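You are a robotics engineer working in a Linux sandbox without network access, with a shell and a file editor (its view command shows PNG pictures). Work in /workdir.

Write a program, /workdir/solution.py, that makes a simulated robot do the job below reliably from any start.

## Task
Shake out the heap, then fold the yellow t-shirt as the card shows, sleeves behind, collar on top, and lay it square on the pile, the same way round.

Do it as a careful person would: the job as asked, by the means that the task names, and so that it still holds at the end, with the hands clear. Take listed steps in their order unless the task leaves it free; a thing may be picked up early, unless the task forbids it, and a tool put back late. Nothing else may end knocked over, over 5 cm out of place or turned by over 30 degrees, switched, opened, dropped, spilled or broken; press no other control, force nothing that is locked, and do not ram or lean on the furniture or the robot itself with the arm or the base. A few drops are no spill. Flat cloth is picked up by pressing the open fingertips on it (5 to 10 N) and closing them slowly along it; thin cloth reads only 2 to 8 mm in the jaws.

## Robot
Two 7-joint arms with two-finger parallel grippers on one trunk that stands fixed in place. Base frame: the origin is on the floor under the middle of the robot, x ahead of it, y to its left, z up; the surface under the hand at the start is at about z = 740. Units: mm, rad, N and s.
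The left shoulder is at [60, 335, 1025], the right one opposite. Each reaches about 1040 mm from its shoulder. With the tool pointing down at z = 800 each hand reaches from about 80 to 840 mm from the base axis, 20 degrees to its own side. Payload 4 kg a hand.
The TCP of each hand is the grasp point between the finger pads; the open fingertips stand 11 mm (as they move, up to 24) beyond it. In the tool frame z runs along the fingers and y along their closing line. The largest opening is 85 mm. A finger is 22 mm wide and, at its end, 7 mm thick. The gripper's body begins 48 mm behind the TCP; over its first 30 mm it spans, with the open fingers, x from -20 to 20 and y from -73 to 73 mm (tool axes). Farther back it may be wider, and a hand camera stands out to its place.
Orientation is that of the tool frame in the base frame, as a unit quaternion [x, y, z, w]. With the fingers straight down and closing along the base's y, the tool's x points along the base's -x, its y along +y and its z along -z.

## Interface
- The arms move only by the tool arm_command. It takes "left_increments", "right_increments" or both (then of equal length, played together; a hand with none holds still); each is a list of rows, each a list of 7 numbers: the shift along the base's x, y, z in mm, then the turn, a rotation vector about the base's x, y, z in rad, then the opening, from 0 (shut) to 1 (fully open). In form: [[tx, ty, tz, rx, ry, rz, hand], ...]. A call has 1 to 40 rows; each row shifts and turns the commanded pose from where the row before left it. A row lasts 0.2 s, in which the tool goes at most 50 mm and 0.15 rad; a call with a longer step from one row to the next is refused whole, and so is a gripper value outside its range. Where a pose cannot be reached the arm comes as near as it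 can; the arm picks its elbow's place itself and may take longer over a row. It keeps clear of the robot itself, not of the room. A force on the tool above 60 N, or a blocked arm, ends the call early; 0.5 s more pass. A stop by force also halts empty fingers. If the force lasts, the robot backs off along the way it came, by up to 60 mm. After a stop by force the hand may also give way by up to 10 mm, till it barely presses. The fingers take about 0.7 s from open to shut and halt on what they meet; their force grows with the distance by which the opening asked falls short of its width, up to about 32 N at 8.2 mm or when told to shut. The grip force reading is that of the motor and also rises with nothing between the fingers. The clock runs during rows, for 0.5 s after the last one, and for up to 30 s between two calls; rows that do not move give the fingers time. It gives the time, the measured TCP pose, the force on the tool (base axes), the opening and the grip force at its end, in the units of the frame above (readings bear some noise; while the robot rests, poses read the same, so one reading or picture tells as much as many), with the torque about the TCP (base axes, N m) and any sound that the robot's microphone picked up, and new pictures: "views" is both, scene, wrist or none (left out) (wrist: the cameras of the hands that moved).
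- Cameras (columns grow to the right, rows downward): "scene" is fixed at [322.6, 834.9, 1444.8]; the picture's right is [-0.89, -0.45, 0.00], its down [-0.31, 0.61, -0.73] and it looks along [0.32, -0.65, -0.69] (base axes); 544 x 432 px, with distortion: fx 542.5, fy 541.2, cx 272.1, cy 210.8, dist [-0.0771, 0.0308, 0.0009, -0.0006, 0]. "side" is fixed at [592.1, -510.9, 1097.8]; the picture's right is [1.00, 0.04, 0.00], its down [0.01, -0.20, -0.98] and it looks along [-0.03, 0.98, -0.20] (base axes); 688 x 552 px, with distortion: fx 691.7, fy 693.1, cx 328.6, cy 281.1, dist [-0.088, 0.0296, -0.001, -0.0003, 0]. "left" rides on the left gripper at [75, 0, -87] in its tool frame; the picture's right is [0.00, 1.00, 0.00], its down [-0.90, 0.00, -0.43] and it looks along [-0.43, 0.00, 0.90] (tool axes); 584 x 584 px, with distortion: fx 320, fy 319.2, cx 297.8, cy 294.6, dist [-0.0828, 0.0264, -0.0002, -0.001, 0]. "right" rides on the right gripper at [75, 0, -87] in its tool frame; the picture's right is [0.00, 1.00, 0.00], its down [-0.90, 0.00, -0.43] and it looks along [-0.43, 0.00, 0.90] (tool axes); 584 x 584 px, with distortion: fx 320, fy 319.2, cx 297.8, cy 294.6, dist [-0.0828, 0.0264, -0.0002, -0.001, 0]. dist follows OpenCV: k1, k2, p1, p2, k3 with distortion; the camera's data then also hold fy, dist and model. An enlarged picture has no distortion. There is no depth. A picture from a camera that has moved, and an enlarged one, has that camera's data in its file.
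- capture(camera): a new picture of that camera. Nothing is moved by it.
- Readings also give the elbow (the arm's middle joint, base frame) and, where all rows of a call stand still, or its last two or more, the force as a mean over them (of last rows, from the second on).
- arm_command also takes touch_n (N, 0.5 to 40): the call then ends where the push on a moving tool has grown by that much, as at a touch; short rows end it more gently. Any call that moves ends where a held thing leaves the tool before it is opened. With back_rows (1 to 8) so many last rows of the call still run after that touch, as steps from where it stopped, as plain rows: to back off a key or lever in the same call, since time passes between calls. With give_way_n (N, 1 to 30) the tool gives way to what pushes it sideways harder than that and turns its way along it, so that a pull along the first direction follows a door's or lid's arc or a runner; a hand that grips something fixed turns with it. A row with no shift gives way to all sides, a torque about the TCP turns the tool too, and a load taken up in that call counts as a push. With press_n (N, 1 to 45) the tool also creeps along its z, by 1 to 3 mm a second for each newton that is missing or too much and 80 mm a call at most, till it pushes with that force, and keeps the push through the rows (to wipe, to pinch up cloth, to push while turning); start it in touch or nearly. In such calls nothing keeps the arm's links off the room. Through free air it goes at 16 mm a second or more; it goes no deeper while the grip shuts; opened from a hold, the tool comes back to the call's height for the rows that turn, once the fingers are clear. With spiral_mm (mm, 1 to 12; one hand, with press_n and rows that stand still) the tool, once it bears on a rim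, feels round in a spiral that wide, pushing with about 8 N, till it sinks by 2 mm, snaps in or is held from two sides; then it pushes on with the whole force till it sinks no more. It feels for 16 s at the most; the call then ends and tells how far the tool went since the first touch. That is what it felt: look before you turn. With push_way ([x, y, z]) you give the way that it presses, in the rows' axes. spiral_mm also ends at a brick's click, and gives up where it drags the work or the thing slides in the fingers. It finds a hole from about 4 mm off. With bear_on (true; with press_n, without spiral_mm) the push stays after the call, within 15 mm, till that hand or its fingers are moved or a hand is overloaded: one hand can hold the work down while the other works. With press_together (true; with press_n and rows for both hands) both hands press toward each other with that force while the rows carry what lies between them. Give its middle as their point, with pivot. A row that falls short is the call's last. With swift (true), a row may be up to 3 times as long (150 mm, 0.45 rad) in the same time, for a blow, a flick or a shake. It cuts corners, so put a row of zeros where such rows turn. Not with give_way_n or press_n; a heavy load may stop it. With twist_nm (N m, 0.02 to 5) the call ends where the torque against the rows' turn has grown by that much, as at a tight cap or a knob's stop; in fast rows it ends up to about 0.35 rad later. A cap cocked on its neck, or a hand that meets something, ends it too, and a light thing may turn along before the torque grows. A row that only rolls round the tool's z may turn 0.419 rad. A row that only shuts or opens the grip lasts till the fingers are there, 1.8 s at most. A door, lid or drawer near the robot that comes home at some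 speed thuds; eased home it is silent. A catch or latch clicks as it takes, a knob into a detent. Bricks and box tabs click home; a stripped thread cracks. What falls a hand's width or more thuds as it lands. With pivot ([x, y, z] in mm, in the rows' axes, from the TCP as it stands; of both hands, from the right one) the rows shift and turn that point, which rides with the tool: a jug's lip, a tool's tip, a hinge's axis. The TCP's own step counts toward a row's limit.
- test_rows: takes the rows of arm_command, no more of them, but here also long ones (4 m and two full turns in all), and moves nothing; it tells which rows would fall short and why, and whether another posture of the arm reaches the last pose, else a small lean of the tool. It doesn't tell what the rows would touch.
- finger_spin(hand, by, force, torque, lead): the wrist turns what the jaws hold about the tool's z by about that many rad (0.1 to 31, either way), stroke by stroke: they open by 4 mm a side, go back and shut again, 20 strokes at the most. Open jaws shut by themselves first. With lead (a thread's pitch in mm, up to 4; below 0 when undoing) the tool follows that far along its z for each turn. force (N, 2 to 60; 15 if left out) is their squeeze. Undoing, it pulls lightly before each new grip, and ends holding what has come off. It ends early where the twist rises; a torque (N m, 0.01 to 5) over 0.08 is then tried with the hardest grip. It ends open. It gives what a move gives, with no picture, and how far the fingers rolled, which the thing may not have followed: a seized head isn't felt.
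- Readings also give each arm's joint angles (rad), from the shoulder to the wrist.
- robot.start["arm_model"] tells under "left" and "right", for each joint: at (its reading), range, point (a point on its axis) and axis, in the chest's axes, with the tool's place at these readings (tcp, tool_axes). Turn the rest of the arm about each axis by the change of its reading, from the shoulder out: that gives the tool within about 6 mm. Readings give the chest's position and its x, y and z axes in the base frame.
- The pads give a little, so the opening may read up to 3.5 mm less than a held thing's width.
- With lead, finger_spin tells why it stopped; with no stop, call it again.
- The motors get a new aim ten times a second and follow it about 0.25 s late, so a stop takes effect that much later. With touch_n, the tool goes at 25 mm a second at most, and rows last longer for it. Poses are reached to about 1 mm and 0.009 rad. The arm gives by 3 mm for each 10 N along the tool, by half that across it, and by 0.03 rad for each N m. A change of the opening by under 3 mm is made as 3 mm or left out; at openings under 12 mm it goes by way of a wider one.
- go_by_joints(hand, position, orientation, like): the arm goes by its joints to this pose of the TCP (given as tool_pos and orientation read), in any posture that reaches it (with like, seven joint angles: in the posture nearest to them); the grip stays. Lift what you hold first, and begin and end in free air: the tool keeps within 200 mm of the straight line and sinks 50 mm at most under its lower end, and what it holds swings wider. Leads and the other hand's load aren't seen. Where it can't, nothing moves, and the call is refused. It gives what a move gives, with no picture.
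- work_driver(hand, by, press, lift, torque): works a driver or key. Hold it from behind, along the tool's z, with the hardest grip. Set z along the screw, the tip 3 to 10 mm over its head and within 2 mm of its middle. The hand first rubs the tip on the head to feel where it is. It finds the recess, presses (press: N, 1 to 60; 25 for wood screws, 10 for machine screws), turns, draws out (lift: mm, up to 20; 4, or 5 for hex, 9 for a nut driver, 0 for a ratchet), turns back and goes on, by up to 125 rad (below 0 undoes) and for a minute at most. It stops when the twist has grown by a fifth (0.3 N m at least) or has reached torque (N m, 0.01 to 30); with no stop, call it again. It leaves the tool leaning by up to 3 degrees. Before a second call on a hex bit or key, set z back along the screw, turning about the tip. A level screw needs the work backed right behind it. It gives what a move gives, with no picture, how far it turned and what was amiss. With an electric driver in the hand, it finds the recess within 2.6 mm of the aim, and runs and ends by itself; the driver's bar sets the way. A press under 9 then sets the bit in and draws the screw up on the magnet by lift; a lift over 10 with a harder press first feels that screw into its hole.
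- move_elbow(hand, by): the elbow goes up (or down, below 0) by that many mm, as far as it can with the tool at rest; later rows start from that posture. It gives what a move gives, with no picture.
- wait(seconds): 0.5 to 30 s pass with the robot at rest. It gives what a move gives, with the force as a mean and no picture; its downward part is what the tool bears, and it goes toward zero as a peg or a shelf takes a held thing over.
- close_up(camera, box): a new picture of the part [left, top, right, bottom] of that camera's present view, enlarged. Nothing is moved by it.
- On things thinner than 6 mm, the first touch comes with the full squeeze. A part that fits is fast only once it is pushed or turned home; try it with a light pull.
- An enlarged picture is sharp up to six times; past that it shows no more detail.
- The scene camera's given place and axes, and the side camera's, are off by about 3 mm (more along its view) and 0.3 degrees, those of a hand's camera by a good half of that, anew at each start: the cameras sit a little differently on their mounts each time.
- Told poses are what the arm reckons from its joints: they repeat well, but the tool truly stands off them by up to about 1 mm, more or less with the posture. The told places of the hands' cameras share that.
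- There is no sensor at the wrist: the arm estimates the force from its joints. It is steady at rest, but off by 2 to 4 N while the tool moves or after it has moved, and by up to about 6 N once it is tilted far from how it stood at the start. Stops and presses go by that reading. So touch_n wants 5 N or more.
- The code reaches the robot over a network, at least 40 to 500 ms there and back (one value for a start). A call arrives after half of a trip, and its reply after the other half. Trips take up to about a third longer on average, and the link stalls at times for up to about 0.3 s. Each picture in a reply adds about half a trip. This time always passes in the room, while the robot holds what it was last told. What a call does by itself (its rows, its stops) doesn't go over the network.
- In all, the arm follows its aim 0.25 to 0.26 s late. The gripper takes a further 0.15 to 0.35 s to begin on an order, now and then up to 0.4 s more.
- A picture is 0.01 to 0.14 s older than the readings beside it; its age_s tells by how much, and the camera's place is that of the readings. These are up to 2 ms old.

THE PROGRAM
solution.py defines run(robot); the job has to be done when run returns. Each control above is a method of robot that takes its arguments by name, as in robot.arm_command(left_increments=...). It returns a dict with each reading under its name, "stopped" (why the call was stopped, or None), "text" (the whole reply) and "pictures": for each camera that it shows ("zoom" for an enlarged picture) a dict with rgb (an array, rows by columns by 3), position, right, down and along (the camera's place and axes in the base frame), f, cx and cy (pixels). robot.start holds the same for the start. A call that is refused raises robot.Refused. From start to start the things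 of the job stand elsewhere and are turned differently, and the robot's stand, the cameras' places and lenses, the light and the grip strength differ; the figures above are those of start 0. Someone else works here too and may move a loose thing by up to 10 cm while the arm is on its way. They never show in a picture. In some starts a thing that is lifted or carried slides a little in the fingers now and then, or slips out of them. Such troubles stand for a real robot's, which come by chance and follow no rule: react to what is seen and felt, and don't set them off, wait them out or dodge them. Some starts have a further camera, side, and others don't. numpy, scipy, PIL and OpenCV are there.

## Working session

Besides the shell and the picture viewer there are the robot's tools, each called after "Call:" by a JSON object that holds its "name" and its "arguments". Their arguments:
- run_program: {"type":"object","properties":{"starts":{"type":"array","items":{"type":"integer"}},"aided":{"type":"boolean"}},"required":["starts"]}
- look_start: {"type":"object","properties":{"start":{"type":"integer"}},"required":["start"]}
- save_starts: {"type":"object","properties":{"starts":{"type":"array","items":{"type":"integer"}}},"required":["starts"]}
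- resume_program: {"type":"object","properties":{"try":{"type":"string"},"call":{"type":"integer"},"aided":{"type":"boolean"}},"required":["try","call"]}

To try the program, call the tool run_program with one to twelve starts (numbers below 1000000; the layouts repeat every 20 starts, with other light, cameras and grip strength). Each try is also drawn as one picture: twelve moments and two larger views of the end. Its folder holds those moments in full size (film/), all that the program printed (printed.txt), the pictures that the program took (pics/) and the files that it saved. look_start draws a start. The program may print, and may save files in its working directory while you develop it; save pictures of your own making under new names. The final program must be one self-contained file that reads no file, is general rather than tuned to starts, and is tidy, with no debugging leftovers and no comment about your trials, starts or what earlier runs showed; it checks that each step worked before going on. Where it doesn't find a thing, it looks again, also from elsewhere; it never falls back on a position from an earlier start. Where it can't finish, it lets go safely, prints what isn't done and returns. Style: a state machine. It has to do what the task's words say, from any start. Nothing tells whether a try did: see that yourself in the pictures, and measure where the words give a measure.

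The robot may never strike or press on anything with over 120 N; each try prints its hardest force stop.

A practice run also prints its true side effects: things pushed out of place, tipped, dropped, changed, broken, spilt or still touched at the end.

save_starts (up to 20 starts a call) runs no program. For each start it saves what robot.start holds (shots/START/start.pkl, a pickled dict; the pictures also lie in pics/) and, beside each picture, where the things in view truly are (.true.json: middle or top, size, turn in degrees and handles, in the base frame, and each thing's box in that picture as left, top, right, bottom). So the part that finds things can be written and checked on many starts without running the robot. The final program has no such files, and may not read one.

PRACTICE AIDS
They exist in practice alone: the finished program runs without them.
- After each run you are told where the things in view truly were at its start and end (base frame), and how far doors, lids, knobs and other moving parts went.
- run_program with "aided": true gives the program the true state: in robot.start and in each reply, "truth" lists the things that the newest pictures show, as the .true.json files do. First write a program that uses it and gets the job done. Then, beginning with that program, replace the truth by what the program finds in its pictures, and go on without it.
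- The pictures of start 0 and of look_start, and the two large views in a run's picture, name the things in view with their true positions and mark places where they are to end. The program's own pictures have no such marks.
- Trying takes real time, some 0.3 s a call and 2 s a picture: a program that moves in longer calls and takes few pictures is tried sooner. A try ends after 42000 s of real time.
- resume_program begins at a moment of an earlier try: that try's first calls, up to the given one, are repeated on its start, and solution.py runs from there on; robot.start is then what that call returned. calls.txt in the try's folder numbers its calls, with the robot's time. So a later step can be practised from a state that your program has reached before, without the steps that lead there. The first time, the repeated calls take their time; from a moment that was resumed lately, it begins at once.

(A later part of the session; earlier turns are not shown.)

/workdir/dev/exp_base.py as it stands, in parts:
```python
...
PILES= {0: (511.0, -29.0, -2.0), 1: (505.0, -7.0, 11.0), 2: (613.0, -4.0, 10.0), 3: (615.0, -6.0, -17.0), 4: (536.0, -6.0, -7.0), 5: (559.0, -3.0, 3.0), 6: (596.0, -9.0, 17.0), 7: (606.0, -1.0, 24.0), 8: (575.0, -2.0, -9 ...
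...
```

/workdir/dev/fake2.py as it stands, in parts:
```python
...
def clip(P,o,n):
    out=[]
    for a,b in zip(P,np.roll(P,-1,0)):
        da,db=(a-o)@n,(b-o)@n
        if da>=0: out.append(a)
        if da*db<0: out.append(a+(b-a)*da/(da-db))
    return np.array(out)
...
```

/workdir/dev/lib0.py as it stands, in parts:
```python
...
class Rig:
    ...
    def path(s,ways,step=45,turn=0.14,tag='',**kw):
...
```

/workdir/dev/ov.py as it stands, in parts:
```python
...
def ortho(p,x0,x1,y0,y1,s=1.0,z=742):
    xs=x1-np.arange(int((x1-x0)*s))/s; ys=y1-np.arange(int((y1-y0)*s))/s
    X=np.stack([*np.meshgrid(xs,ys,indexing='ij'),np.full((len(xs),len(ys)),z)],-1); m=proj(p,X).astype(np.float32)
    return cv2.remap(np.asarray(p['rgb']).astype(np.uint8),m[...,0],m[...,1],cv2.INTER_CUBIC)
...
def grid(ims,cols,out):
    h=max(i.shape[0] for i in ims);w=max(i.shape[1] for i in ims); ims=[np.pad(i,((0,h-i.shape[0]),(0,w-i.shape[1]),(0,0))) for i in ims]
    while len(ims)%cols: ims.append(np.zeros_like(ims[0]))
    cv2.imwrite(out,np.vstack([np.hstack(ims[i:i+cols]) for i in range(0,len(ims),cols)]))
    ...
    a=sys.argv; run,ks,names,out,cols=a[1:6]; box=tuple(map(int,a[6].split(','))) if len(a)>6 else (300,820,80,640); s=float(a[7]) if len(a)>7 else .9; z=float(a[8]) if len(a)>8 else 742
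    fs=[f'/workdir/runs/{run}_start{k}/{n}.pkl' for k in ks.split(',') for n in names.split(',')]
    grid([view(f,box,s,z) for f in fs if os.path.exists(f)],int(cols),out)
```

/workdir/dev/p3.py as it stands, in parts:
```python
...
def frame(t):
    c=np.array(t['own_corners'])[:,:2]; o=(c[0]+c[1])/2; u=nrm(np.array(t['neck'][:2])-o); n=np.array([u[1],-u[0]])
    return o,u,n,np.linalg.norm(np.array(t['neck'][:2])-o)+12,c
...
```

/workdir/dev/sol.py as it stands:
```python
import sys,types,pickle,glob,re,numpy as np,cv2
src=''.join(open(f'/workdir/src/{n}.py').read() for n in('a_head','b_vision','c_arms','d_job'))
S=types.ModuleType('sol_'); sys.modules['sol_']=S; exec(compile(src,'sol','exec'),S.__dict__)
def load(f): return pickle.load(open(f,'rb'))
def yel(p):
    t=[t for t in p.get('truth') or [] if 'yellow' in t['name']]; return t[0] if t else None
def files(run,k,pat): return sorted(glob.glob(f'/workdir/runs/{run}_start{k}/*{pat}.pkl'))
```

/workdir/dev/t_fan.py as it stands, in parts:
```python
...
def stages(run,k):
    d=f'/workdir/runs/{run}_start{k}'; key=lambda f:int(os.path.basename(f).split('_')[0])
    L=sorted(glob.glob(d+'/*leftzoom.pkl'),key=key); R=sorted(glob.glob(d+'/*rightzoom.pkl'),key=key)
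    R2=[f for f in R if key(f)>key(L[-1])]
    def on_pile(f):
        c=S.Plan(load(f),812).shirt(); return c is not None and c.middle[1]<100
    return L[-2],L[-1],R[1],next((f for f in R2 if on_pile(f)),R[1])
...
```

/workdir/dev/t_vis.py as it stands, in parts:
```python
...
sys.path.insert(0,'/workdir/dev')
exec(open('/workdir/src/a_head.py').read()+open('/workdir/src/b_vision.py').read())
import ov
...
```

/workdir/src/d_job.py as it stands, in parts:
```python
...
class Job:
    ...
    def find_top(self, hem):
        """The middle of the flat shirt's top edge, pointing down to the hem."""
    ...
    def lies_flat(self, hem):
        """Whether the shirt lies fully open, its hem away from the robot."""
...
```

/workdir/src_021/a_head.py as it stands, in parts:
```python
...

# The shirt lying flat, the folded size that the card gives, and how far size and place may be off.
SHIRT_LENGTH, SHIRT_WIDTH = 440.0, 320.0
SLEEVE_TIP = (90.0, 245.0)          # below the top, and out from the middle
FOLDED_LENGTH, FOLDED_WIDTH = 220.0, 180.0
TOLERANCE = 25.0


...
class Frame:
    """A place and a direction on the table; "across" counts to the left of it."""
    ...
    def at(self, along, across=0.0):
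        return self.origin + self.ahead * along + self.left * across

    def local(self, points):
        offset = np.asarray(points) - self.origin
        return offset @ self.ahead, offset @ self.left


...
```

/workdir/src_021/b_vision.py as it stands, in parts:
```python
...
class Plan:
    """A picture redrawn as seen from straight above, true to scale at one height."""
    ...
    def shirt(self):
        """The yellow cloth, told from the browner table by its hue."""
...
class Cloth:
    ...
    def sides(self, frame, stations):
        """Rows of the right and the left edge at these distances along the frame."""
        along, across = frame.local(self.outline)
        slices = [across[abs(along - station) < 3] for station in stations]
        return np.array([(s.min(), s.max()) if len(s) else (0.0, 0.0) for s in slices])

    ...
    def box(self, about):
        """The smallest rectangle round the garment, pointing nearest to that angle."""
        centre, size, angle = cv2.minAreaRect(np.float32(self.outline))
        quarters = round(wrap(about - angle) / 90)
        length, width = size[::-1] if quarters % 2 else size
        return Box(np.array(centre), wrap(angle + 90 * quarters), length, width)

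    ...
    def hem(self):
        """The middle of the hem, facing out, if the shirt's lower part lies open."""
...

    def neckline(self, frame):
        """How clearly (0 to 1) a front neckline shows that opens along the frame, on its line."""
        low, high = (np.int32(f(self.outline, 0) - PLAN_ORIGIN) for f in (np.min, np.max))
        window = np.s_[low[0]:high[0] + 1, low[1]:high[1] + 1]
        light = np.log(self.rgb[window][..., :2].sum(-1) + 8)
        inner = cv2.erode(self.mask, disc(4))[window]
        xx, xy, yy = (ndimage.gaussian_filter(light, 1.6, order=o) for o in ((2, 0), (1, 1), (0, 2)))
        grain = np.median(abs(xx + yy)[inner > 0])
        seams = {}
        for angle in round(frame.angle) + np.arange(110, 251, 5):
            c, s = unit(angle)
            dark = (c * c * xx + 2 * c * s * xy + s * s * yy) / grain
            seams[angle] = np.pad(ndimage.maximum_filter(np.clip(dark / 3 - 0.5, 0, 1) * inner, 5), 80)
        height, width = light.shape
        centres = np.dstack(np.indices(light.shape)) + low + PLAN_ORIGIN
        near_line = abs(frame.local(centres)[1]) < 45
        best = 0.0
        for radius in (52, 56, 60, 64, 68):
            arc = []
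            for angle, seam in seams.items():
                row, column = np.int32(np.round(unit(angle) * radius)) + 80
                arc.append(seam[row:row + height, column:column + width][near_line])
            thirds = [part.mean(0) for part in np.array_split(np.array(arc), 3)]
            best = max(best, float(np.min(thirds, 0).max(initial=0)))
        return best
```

```bash
cd /workdir; grep -l "lay_again" runs/*/log.txt | head -20; for f in $(grep -l "lay_again" runs/*/log.txt); do echo $f; grep -E "^     final" $f; done | head -50; grep -h -E "turn_over.lay_on_pile.pinch" runs/02[01]*/log.txt | awk 'NR%2==0' | grep -o -E " w[0-9.]+" | tr -d '\n'; echo; cat dev/fake2.py | head -120
```

```text
runs/013_start61/log.txt
runs/013_start63/log.txt
runs/013_start64/log.txt
runs/013_start66/log.txt
runs/013_start70/log.txt
runs/013_start71/log.txt
runs/013_start73/log.txt
runs/013_start74/log.txt
runs/013_start76/log.txt
runs/013_start77/log.txt
runs/013_start79/log.txt
runs/015_start102/log.txt
runs/015_start103/log.txt
runs/015_start104/log.txt
runs/015_start113/log.txt
runs/015_start116/log.txt
runs/013_start61/log.txt
runs/013_start63/log.txt
runs/013_start64/log.txt
runs/013_start66/log.txt
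runs/013_start70/log.txt
runs/013_start71/log.txt
runs/013_start73/log.txt
runs/013_start74/log.txt
runs/013_start76/log.txt
runs/013_start77/log.txt
runs/013_start79/log.txt
runs/015_start102/log.txt
runs/015_start103/log.txt
runs/015_start104/log.txt
runs/015_start113/log.txt
runs/015_start116/log.txt
 w7.7 w7.7 w9.3 w8.4 w6.8 w7.1 w7.7 w7.7 w8.8 w8.8 w6.4 w7.5 w8.1 w8.4 w7.2 w8.4 w9.6 w8.5 w8.1 w8.1 w7.5 w7.3 w8.1 w9.3 w8.4 w6.7 w7.6 w6.8 w7.6 w7.6 w7.5 w7.5 w7.6 w7.2
# dry run with a scripted flat-fold shirt and synthetic pictures
import sys,os,pickle,json,copy,math,numpy as np,cv2
sys.path.insert(0,'/workdir/dev')
from fake import *
CARD={0:((769,564),(846,149)),1:((835,615),(705,215)),2:((862,600),(862,180)),3:((815,620),(750,205)),4:((742,530),(790,115)),5:((850,585),(785,175)),6:((797,565),(785,145)),7:((840,605),(730,220)),8:((860,600),(797,185)),9:((790,540),(800,120)),10:((805,595),(750,180)),11:((758,600),(800,190)),12:((813,545),(830,125)),13:((850,630),(722,225)),14:((795,650),(800,235)),15:((790,585),(775,170)),16:((825,520),(830,105)),17:((760,560),(820,145)),18:((745,540),(850,130)),19:((705,575),(800,160))}
HALF=[(0,55),(17,90),(30,150),(92,245),(160,205),(178,160),(440,160)]
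SHIRT=np.array(HALF+[(u,-v) for u,v in HALF[::-1]]+[(12,0)],float)
U=lambda a:np.array([math.cos(math.radians(a)),math.sin(math.radians(a))])
def clip(P,o,n):
    out=[]
    for a,b in zip(P,np.roll(P,-1,0)):
        da,db=(a-o)@n,(b-o)@n
        if da>=0: out.append(a)
        if da*db<0: out.append(a+(b-a)*da/(da-db))
    return np.array(out)
class Fake2(Fake):
    def __init__(s,k,verbose=False):
        Fake.__init__(s,k); s.k=k; s.st['stopped']=None; T=s.start['truth']
        b=[t for t in T if 'blue' in t['name']][0]; s.pile=(np.array(b['centre'][:2]),b['yaw']+90)
        y=[t for t in T if 'yellow' in t['name']][0]; c=np.array(y['own_corners'])[2:,:2]; e=(c[0]-c[1])/np.linalg.norm(c[0]-c[1]); n=np.array([-e[1],e[0]]); m=c.mean(0)
        s.polys=[np.array([c[0]+22*e+12*n,m+30*e+80*n,m-30*e+80*n,c[1]-22*e+12*n,c[1]-22*e-12*n,m-80*n,c[0]+22*e-12*n])]
        s.neck=None; s.z=742; s.held={}; s.phase=0; s.A=k in(0,2,3,4,7,8,12,14,15); s.face_up=not s.A; s.maxz=0
    def tip(s,h): return np.array(s.st[h+'_tool_pos'])+22*Rot.from_quat(s.st[h+'_orientation']).apply([0,0,1.])
    def place(s,hem,ang,cut=0):
        a,l=U(ang),U(ang+90); P=hem+np.outer(SHIRT[:,0]-440,a)+np.outer(SHIRT[:,1],l)
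        s.polys=[clip(P,hem-a*(440-cut),a)] if cut else [P]
        return a,l
    def arm_command(s,**kw):
        before={h:s.tip(h) for h in SH}
        if 'press_n' in kw:
            for h in SH:
                if h+'_increments' in kw: s.held[h]=s.tip(h)[:2]; s.w=85*kw[h+'_increments'][0][6]
        rel=[h for h in s.held if h+'_increments' in kw and 'press_n' not in kw and kw[h+'_increments'][0][6]>0]
        if rel:
            A=np.mean([s.held[h] for h in rel],0); B=np.mean([before[h][:2] for h in rel],0)
            if len(rel)==2: d=before['left'][:2]-before['right'][:2]; ang=math.degrees(math.atan2(d[1],d[0]))-90
            f=sys._getframe(); N=set()
            while f: N.add(f.f_code.co_name); f=f.f_back
            if 'pinch' in N: pass
            elif 'put_down' in N: s.polys=[B+np.array([(0,15),(70,-120),(60,-330),(10,-400),(-70,-300),(-50,-100)],float)]; s.neck=None; s.z=745
            elif len(rel)==1 and len(s.held)==2: del s.held[rel[0]]; st=Fake.arm_command(s,**kw); st['stopped']=None; return st
            elif len(rel)==1 and not N&{'fold_corner','fold_sleeve'}: pass
            elif 'shake' in N:
                a,l=s.place(B+U(ang)*235,ang,150); s.neck=(B+U(ang)*(235-130),ang) if s.A else None; s.z=742
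            elif 'spread' in N: s.place(B+U(ang)*34,ang); s.neck=None; s.hem=(B+U(ang)*34,ang); s.z=742
            elif 'draw_up' in N: s.hem=(s.hem[0]+B-A,s.hem[1]); s.place(*s.hem)
            elif 'fold_corner' in N:
                hem,ang=s.hem; a,l=U(ang),U(ang+90); g=np.sign((A-hem)@l); s.polys=[P for P in s.polys if abs((P.mean(0)-hem)@l-g*113)>20]
            elif 'fold_sleeve' in N:
                hem,ang=s.hem; a,l=U(ang),U(ang+90); g=np.sign((A-hem)@l); s.polys[0]=clip(s.polys[0],hem+l*g*88,-l*g); s.polys.append(np.array([hem+l*g*85-a*150,hem+l*g*85,hem+l*g*160-a*40]))
            elif 'fold_hem' in N:
                n=(B-A)/np.linalg.norm(B-A); o=(A+B)/2
                if 'fold_hem' in N: o=o+n*s.w/4
                s.polys=[clip(s.polys[0],o,n)]
            else:
                a,l=U(ang),U(ang+90); c=B-a*(37 if 'turn_over' in N else 17)+a*110+l*(12 if 'turn_over' in N else 0); s.polys=[np.array([c+a*i*110+l*j*90 for i,j in((1,1),(1,-1),(-1,-1),(-1,1))])]; s.z=812; s.neck=(c+a*125,ang)
            s.held={}
        st=Fake.arm_command(s,**kw); st['stopped']=None
        for h in SH:
            if st[h+'_grip_width']<=5 and h not in s.held: st[h+'_grip_width']=0.
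        return st
    def go_by_joints(s,**kw): print('   go_by_joints',kw['hand']); return s.st
    def cam(s,h):
        q=Rot.from_quat(s.st[h+'_orientation']); p=np.array(s.st[h+'_tool_pos'])
        return dict(position=p+q.apply([75,0,-87]),right=q.apply([0,1,0.]),down=q.apply([-.9027,0,-.4303]),along=q.apply([-.4303,0,.9027]),f=320.,cx=292.,cy=292.)
    def render(s,c):
        im=np.zeros((584,584,3),np.uint8); im[:]=(90,90,95)
        def px(P,z):
            d=np.column_stack([P,np.broadcast_to(z,len(P))])-c['position']; w=np.maximum(d@c['along'],30)
            return np.int32(np.stack([c['f']*(d@c['right'])/w+c['cx'],c['f']*(d@c['down'])/w+c['cy']],-1)*16)
        fill=lambda P,z,col:cv2.fillPoly(im,[px(np.array(P,float),z)],col,cv2.LINE_AA,4)
        def arc(o,ang,z,col): cv2.polylines(im,[px(np.array([o+60*U(ang+t) for t in range(100,261,5)]),z)],False,col,1,cv2.LINE_AA,4)
        fill([(347,-500),(347,1000),(950,1000),(950,-500)],740,(150,105,65))
        a,b=np.array(CARD[s.k],float); fill([a,b,b+[20,0],a+[20,0]],np.array([740,740,860,860]),(225,225,220))
        o,ang=s.pile; R=lambda L,W:[o+U(ang)*i*L/2+U(ang+90)*j*W/2 for i,j in((1,1),(1,-1),(-1,-1),(-1,1))]
        fill(R(240,240),754,(120,120,120)); fill(R(218,182),796,(60,90,170)); arc(o+U(ang)*120,ang,796,(35,55,110))
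        for P in s.polys: fill(P,s.z,(220,190,50))
        if s.neck: arc(*s.neck,s.z,(160,135,35))
        return {**c,'rgb':np.clip(im+np.random.randn(584,584,3)*2,0,255).astype(np.uint8)}
    def capture(s,camera):
        if camera not in SH: raise Refused('no')
        return {'pictures':{camera:s.render(s.cam(camera))}}
    def close_up(s,camera,box):
        assert 0<=box[0]<box[2]<=584 and 0<=box[1]<box[3]<=584,box
        c=s.cam(camera); g=584/(box[2]-box[0]); c.update(f=c['f']*g,cx=(c['cx']-box[0])*g,cy=(c['cy']-box[1])*g)
        return {'pictures':{'zoom':s.render(c)}}
if __name__=='__main__':
    src=open('/workdir/solution.py').read()
    for k in map(int,sys.argv[1:]):
        d=f'/tmp/dry/{k}'; os.system(f'rm -rf {d}; mkdir -p {d}'); os.chdir(d); g={'__name__':'sol'}
        import types; m=types.ModuleType('sol'); sys.modules['sol']=m; exec(compile(src,'solution.py','exec'),m.__dict__)
        print('==',k); f=Fake2(k); m.run(f); print('   time',round(f.st['time_s']),'calls',f.n,'pile',f.pile)
        if os.path.exists('log.txt'):
            L=open('log.txt').read().split('\n')
            for i,l in enumerate(L):
                if 'WARN' in l: print('  ',L[i-1][:L[i-1].find('t=')],l.strip())
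```

```bash
cd /workdir; for f in $(grep -l "lay_again" runs/*/log.txt); do echo -n "$f "; grep -E "lay_again.*pinch" $f | grep -o -E " w[0-9.]+" | tr -d '\n'; echo; cat $(dirname $f)/printed.txt | head -5; done 2>&1 | cut -c1-150 | head -70; grep -n -E "PILE_GRIP|AGAIN" src_013/d_job.py src_015/d_job.py dev/exp*.py | cut -c1-200 | head -20; ls runs/015_start102 | tr '\n' ' '
```

```text
runs/013_start61/log.txt  w56.3 w56.3 w0.0 w0.0 w56.0 w56.0 w56.0 w56.0 w0.0 w0.0 w56.3 w56.0 w56.3 w56.0 w0.0 w0.0 w56.0 w56.0 w56.0 w56.0 w0.0 w0.0 
On the pile: 196 x 229, at 3, 3, turn 1; neck 0.67.
Missed in 'lift the shirt and lay it on the pile again': the left hand caught too little cloth.
Missed in 'lift the shirt and lay it on the pile again': the left hand caught too little cloth.
Missed in 'lift the shirt and lay it on the pile again': the left hand caught too little cloth.
Missed in 'lift the shirt and lay it on the pile again': the left hand caught too little cloth.
runs/013_start63/log.txt  w56.4 w56.4 w7.1 w8.0
On the pile: 197 x 226, at 1, -4, turn 1; neck 0.81.
On the pile: 206 x 215, at -26, 4, turn -2; neck 0.81.
Missed in 'draw the shirt square on the pile': the right hand caught too little cloth.
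On the pile: 220 x 209, at -13, 4, turn -0; neck 0.70.
runs/013_start64/log.txt  w55.9 w56.4 w5.7 w7.6
On the pile: 215 x 225, at 22, -3, turn -1; neck 0.13.
On the pile: 220 x 216, at 22, 0, turn -2; neck 0.76.
On the pile: 219 x 232, at 9, -4, turn -1; neck 0.82.
runs/013_start66/log.txt  w55.9 w56.4 w8.3 w7.7
On the pile: 207 x 190, at 50, -1, turn -6; neck 0.04.
On the pile: 222 x 181, at 54, -8, turn -7; neck 0.08.
On the pile: 225 x 225, at 25, -3, turn -4; neck 0.79.
runs/013_start70/log.txt  w56.4 w56.4 w7.7 w8.4
On the pile: 191 x 212, at 41, 3, turn -2; neck 0.82.
On the pile: 198 x 205, at 41, -1, turn -3; neck 0.73.
On the pile: 205 x 227, at 17, -6, turn -7; neck 0.62.
runs/013_start71/log.txt  w56.0 w56.3 w6.4 w6.4
On the pile: 218 x 238, at 10, -4, turn 2; neck 0.81.
On the pile: 224 x 233, at 8, -2, turn 0; neck 0.80.
On the pile: 223 x 226, at -2, -3, turn 0; neck 0.81.
runs/013_start73/log.txt  w56.5 w56.5 w56.5 w56.5
On the pile: 202 x 209, at 40, 3, turn 5; neck 0.86.
Trouble in 'lift the shirt and lay it on the pile again': the left hand holds no cloth.
Not done: find the shirt, and what follows it: exp end.
runs/013_start74/log.txt  w56.4 w56.4
Missed in 'fold a side in at the hem': the left hand caught too little cloth.
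On the pile: 203 x 112, at 147, 15, turn 4; neck 0.40.
Trouble in 'lift the shirt and lay it on the pile again': a hand didn't get to the cloth.
Not done: find the shirt, and what follows it: exp end.
runs/013_start76/log.txt  w56.2 w56.6 w0.0 w0.0 w56.6 w56.6 w56.6 w56.6 w0.0 w0.0 w56.2 w56.2 w56.2 w56.2 w0.0 w0.0 w56.2 w56.2 w56.2 w56.2 w0.0 w0.0 
On the pile: 185 x 238, at 6, -1, turn 3; neck 0.74.
Missed in 'lift the shirt and lay it on the pile again': the left hand caught too little cloth.
Missed in 'lift the shirt and lay it on the pile again': the left hand caught too little cloth.
Missed in 'lift the shirt and lay it on the pile again': the left hand caught too little cloth.
Missed in 'lift the shirt and lay it on the pile again': the left hand caught too little cloth.
runs/013_start77/log.txt  w56.0 w56.0 w8.3 w9.0
On the pile: 191 x 208, at 37, -0, turn -2; neck 0.09.
On the pile: 200 x 212, at 38, -4, turn -3; neck 0.12.
On the pile: 209 x 225, at 9, -5, turn -5; neck 0.77.
runs/013_start79/log.txt  w56.0 w56.0 w6.8 w7.2
On the pile: 200 x 224, at 23, 3, turn -1; neck 0.81.
On the pile: 203 x 237, at 33, -1, turn -0; neck 0.79.
On the pile: 203 x 236, at 1, -3, turn -2; neck 0.75.
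runs/015_start102/log.txt  w35.7 w36.0 w0.0 w4.1 w36.0 w36.0 w36.5 w36.5 w1.7 w3.5
On the pile: 190 x 222, at -14, 1, turn 1; neck 0.86.
Missed in 'lay the shirt square on the pile': the left hand caught too little cloth.
On the pile: 217 x 226, at 7, 5, turn -6; neck 0.42.
runs/015_start103/log.txt  w36.5 w35.9 w5.5 w6.8
On the pile: 193 x 220, at -10, -5, turn -2; neck 0.86.
On the pile: 202 x 216, at -8, -5, turn -4; neck 0.88.
runs/015_start104/log.txt  w36.3 w36.3 w5.5 w3.2
On the pile: 191 x 224, at -3, -0, turn 5; neck 0.74.
On the pile: 203 x 223, at -3, -0, turn 5; neck 0.81.
runs/015_start113/log.txt  w35.9 w35.9 w6.2 w5.5
On the pile: 180 x 232, at -2, -4, turn -3; neck 0.86.
On the pile: 188 x 228, at -3, 0, turn 3; neck 0.82.
runs/015_start116/log.txt  w35.6 w36.4 w4.4 w6.0
On the pile: 180 x 243, at 2, -3, turn 2; neck 0.84.
On the pile: 185 x 241, at 3, 4, turn 3; neck 0.79.
src_013/d_job.py:16:    LAY_AGAIN = "lift the shirt and lay it on the pile again"
src_013/d_job.py:74:                 State.LAY_AGAIN: self.lay_again, State.STRAIGHTEN: self.straighten}
src_015/d_job.py:17:    LAY_AGAIN = "lay the shirt square on the pile"
src_015/d_job.py:45:    PILE_GRIP = (36.0, 10.0)         # shallow, so as not to catch the shirt below
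src_015/d_job.py:78:                 State.LAY_AGAIN: self.lay_again}
src_015/d_job.py:564:        if max(abs(along), abs(across), 2 * abs(turn)) > 15 and self.visits[State.LAY_AGAIN] < 2:
src_015/d_job.py:565:            return State.LAY_AGAIN
src_015/d_job.py:569:        return self.lay_on_pile(self.cloth.box(self.pile.angle + 180), self.pile_top + 10, self.PILE_GRIP)
dev/exp11.py:5: 2:dict(PILE_RELEASE=RA,AGAIN=1),
dev/exp11.py:6: 4:dict(PILE_RELEASE=RB,AGAIN=1),
dev/exp11.py:9: 3:dict(PILE_RELEASE=RC,AGAIN=1),
dev/exp11.py:13: 10:dict(PILE_RELEASE=RB,AGAIN=1),
dev/exp11.py:14: 13:dict(PILE_RELEASE=RC,AGAIN=1),
dev/exp11.py:15: 16:dict(PILE_RELEASE=RA,AGAIN=1),
dev/exp11.py:19:    AGAIN=0
dev/exp11.py:52:        if self.visits[State.LAY_AGAIN]: return State.DONE
dev/exp11.py:53:        return State.LAY_AGAIN if self.AGAIN else s
dev/exp9.py:52:        if not self.visits[State.LAY_AGAIN]: return State.LAY_AGAIN
04_survey_rightzoom.pkl 06_survey_rightzoom.pkl 09_assess_leftzoom.pkl 12_assess_leftzoom.pkl 15_assess_leftzoom.pkl 18_fold_sleeve_leftzoom.pkl 21_fold_sleeve_leftzoom.pkl 24_fold_corner_leftzoom.pkl 27_fold_corner_leftzoom.pkl 30_fold_hem_leftzoom.pkl 33_turn_over_rightzoom.pkl 35_turn_over_rightzoom.pkl calls.txt log.txt printed.txt solution.py 
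```

```bash
cd /workdir/dev; cat > t_rec.py <<'E'
# python3 t_rec.py RUN ks out : every assessed shape with the grips that followed
import sys; sys.path.insert(0,'/workdir/dev')
from sol import *
import ov,os
run,ks,out=sys.argv[1:4]; skip=int(sys.argv[4]) if len(sys.argv)>4 else 0; rows=[]
for k in ks.split(','):
    d=f'/workdir/runs/{run}_start{k}'; L=open(d+'/log.txt').read().split('\n')
    ii=[i for i,l in enumerate(L) if l.startswith('     assess')]; fs=files(run,k,'assess_leftzoom'); row=[]
    for n,(i,f) in enumerate(zip(ii,fs)):
        if n<skip: continue
        s=.3; p=load(f); im=ov.ortho(p,280,850,20,800,s,745)[...,::-1]; im=np.clip(im*(225/np.percentile(im[...,1:],99)),0,255).astype(np.uint8).copy()
        if i+1<len(L) and 'targets' in L[i+1]:
            for h,v in eval(L[i+1].split('targets')[1]).items(): cv2.circle(im,(int((800-v[1])*s),int((850-v[0])*s)),5,(255,0,0) if h=='left' else (0,0,255),1)
        cv2.putText(im,k+' '+L[i].split()[1]+(' up' if 'face_up True' in L[i] else ''),(3,12),0,.4,(255,255,255),1); row.append(im)
    rows.append(row)
n=min(max(map(len,rows)),8); ims=[]
for r in rows: ims+=r+[r[0]*0]*(-len(r)%n)
ov.grid(ims,n,out)
E
python3 t_rec.py 021 0,2,3,6,7,9 ../out/a.png 1
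```

```text
(no output)
```

View /workdir/out/a.png

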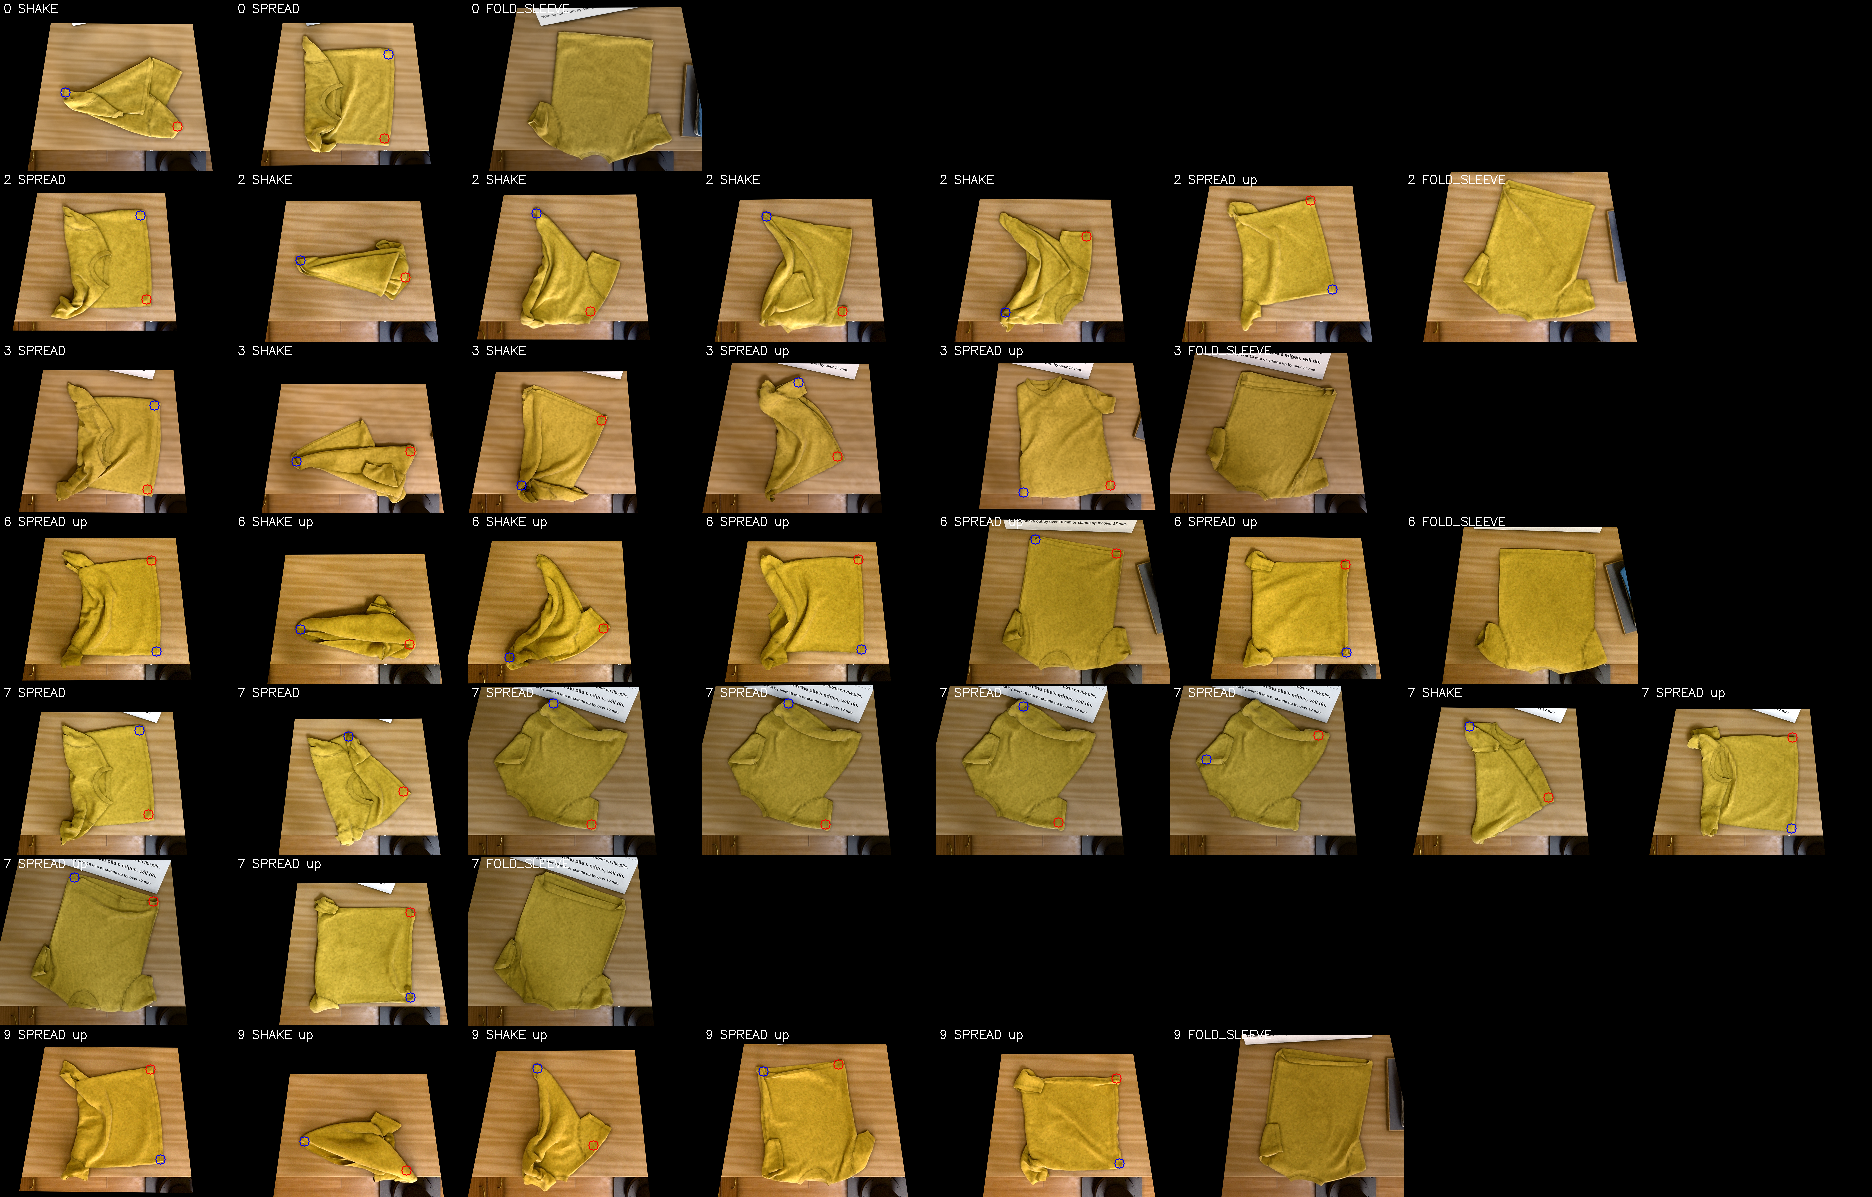

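```bash
cd /workdir; cp -r src src_022; python3 - <<'E'
import re
def sub(f,a,b,n=1):
    s=open(f).read(); assert s.count(a)>=1,(f,a); assert n!=1 or s.count(a)==1,(f,a,s.count(a)); open(f,'w').write(s.replace(a,b))
sub('src/a_head.py','''# The shirt lying flat, the folded size that the card gives, and how far size and place may be off.
''','''# The shirt lying flat; then the folded size and the limits that the card gives.
''')
sub('src/a_head.py','TOLERANCE = 25.0\n','MOST_OFF, MOST_STICKING_OUT = 17.0, 10.0\n')
sub('src/b_vision.py','''    def neckline(self, frame):
        """How clearly (0 to 1) a front neckline shows that opens along the frame, on its line."""''','''    def neckline(self, frame, band=45.0):
        """How clearly (0 to 1) a front neckline shows that opens along the frame, near its line."""''')
sub('src/b_vision.py','abs(frame.local(centres)[1]) < 45','abs(frame.local(centres)[1]) < band')
E
cat > dev/t_collar.py <<'E'
import sys; sys.path.insert(0,'/workdir/dev')
from sol import *
from t_fan import stages
exec(re.search(r'PILES=.*',open('/workdir/dev/exp_base.py').read()).group(0))
for run in sys.argv[1].split(','):
    for d in sorted(glob.glob(f'/workdir/runs/{run}_start*')):
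        k=d.split('start')[-1]
        try:
            st,pk,pl,fin=stages(run,k)
            if fin==pl: continue
        except Exception: continue
        x,y,a=PILES[int(k)%20]; c=S.Plan(load(fin),809).shirt(); b=c.box(a); F=S.Frame(b.origin,b.angle)
        sc=[c.neckline(S.Frame(b.at(0,o),b.angle),2) for o in range(-32,33,4)]
        P=S.Frame(np.array([x,y]),a); o=-32+4*np.average(np.arange(17),weights=np.array(sc)**8)
        print(run,k,f'collar {o:4.0f} own, {P.local(b.at(100,o))[1]:4.0f} pile; turn {b.angle-a:3.0f}',' '.join(f'{c.neckline(b,w):.2f}' for w in (8,12,17,45)))
E
cd dev; python3 t_collar.py 020,021,022
```

```text
020 151 collar   -7 own,    5 pile; turn   4 0.70 0.70 0.70 0.70
020 153 collar    7 own,   17 pile; turn   3 0.84 0.84 0.84 0.84
020 154 collar    8 own,    3 pile; turn  -0 0.77 0.78 0.78 0.78
020 156 collar   11 own,   27 pile; turn   5 0.77 0.84 0.84 0.84
020 157 collar   -2 own,   -3 pile; turn  -1 0.79 0.79 0.79 0.79
020 158 collar   -0 own,   -5 pile; turn  -2 0.84 0.84 0.84 0.84
020 159 collar    6 own,    9 pile; turn   2 0.85 0.85 0.85 0.85
020 160 collar    1 own,   -6 pile; turn  -2 0.82 0.82 0.82 0.82
020 161 collar   -4 own,   -3 pile; turn   1 0.84 0.84 0.84 0.84
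020 164 collar   -5 own,   -1 pile; turn   0 0.86 0.86 0.86 0.86
020 168 collar   12 own,   10 pile; turn  -3 0.60 0.91 0.91 0.91
021 124 collar   -8 own,  -12 pile; turn   0 0.80 0.80 0.80 0.80
021 139 collar   12 own,   16 pile; turn   3 0.61 0.86 0.96 0.96
021 159 collar    2 own,   10 pile; turn   3 1.00 1.00 1.00 1.00
021 179 collar    5 own,   12 pile; turn   1 0.90 0.90 0.90 0.90
021 199 collar    1 own,   17 pile; turn   3 0.80 0.80 0.80 0.80
021 99 collar   27 own,   38 pile; turn   5 0.22 0.45 0.66 0.92
022 200 collar   10 own,   16 pile; turn   3 0.77 0.79 0.79 0.79
022 201 collar    3 own,   -4 pile; turn  -3 0.78 0.78 0.78 0.78
022 202 collar  -22 own,  -29 pile; turn  -2 0.41 0.48 0.63 0.76
022 203 collar    1 own,   -7 pile; turn   1 0.84 0.84 0.84 0.84
022 204 collar    9 own,   16 pile; turn   3 0.71 0.73 0.74 0.74
022 205 collar    8 own,    2 pile; turn  -1 0.76 0.81 0.81 0.81
022 206 collar    4 own,   18 pile; turn   5 1.00 1.00 1.00 1.00
022 211 collar    3 own,    7 pile; turn   1 0.84 0.84 0.84 0.84
022 213 collar    8 own,   11 pile; turn   3 0.76 0.76 0.76 0.76
022 214 collar    1 own,    9 pile; turn   4 0.87 0.87 0.87 0.87
022 218 collar    4 own,    5 pile; turn  -2 0.71 0.71 0.71 0.71
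022 219 collar   -7 own,   -7 pile; turn   3 0.87 0.91 0.91 0.91
```

```bash
cd /workdir/dev; cat > t_halves.py <<'E'
import sys; sys.path.insert(0,'/workdir/dev')
from sol import *
import os
from t_fan import stages
R=[]
for run in sys.argv[1].split(','):
  for d in sorted(glob.glob(f'/workdir/runs/{run}_start*')):
    k=d.split('start')[-1]; key=lambda f:int(os.path.basename(f).split('_')[0])
    try:
        st,pk,pl,fin=stages(run,k)
        if fin==pl: continue
    except Exception: continue
    J=S.Job.__new__(S.Job); J.edge=347; Z=sorted(glob.glob(d+'/*leftzoom.pkl'),key=key); top=None
    for i,f in enumerate(Z[:-4]):
        c=S.Plan(load(f),742).shirt(); J.cloth=c; h=c.hem()
        if h is not None and J.lies_flat(h): top=J.find_top(h); i0=i; body=c.sides(top,[210,230]).mean(0)
    if top is None: continue
    e=[S.Plan(load(f),742).shirt().sides(top,[80,110,140]).mean(0) for f in (Z[i0+1],Z[i0+2],st)]
    c=S.Plan(load(fin),809).shirt(); b=c.box(0)
    sc=[c.neckline(S.Frame(b.at(0,o),b.angle),2) for o in range(-32,33,4)]; o=-32+4*np.average(np.arange(17),weights=np.array(sc)**8)
    r=[body.mean(),-e[0][0],-e[1][0],e[1][1],-e[2][0],e[2][1],(-e[2][0]-e[2][1])/2,o,b.width]; R.append(r); print(run,k,np.round(r).astype(int))
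R=np.array(R); print(R.mean(0).round(1),R.std(0).round(1),np.corrcoef(R[:,6],R[:,7])[0,1])
E
python3 t_halves.py 020,021,022
```

```text
020 151 [  0  91  90  88  90  88   1  -7 182]
020 153 [  0  87  84  97  84  99  -8   7 184]
020 154 [  0  93  92  86  90  90   0   8 200]
020 156 [  0  99  94  81  93  84   5  11 179]
020 157 [  0  97  98  88  98  90   4  -2 187]
020 158 [  0  97  96  95  95  96   0   0 193]
020 159 [  0 101 101  85 102  87   8   6 201]
020 160 [  0  98 101  79 100  81  10   1 178]
020 161 [  0  91  88  98  88  99  -5  -4 191]
020 164 [  0  85  84  87  85  88  -1  -5 178]
020 168 [  2  94  95  77  95  79   8  12 170]
021 124 [  1  91  91  88  88  91  -1  -8 189]
021 139 [  0  95  92  83  92  84   4  12 190]
021 159 [  0  89  84  98  84  98  -7   2 182]
021 179 [  0 101 102  79 102  83   9   5 191]
021 199 [  0  92  90  91  90  94  -2   1 185]
021 99 [  0 100  94  79  95  80   8  27 187]
022 200 [  0  98  96  77  97  77  10  10 169]
022 201 [  0  93  92  88  93  92   1   3 193]
022 202 [  2  87  82  92  78  99 -10 -22 183]
022 203 [  0  87  86  95  82 100  -9   1 186]
022 204 [  0  94  94  77  95  81   7   9 178]
022 205 [  0  99  94  83  94  83   5   8 180]
022 206 [  1  98  96  84  97  85   6   4 184]
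022 211 [  0 100 101  83 102  83   9   3 189]
022 213 [  0 100  96  85  98  88   5   8 181]
022 214 [  0  89  87  84  87  84   1   1 173]
022 218 [  0  92  93  78  93  79   7   4 178]
022 219 [  0  84  84 100  87 103  -8  -7 206]
[  0.3  94.   92.3  86.4  92.2  88.4   1.9   3.  185.1] [0.4 5.1 5.5 6.8 6.1 7.3 6.1 8.6 8.5] 0.5974630465184958
```

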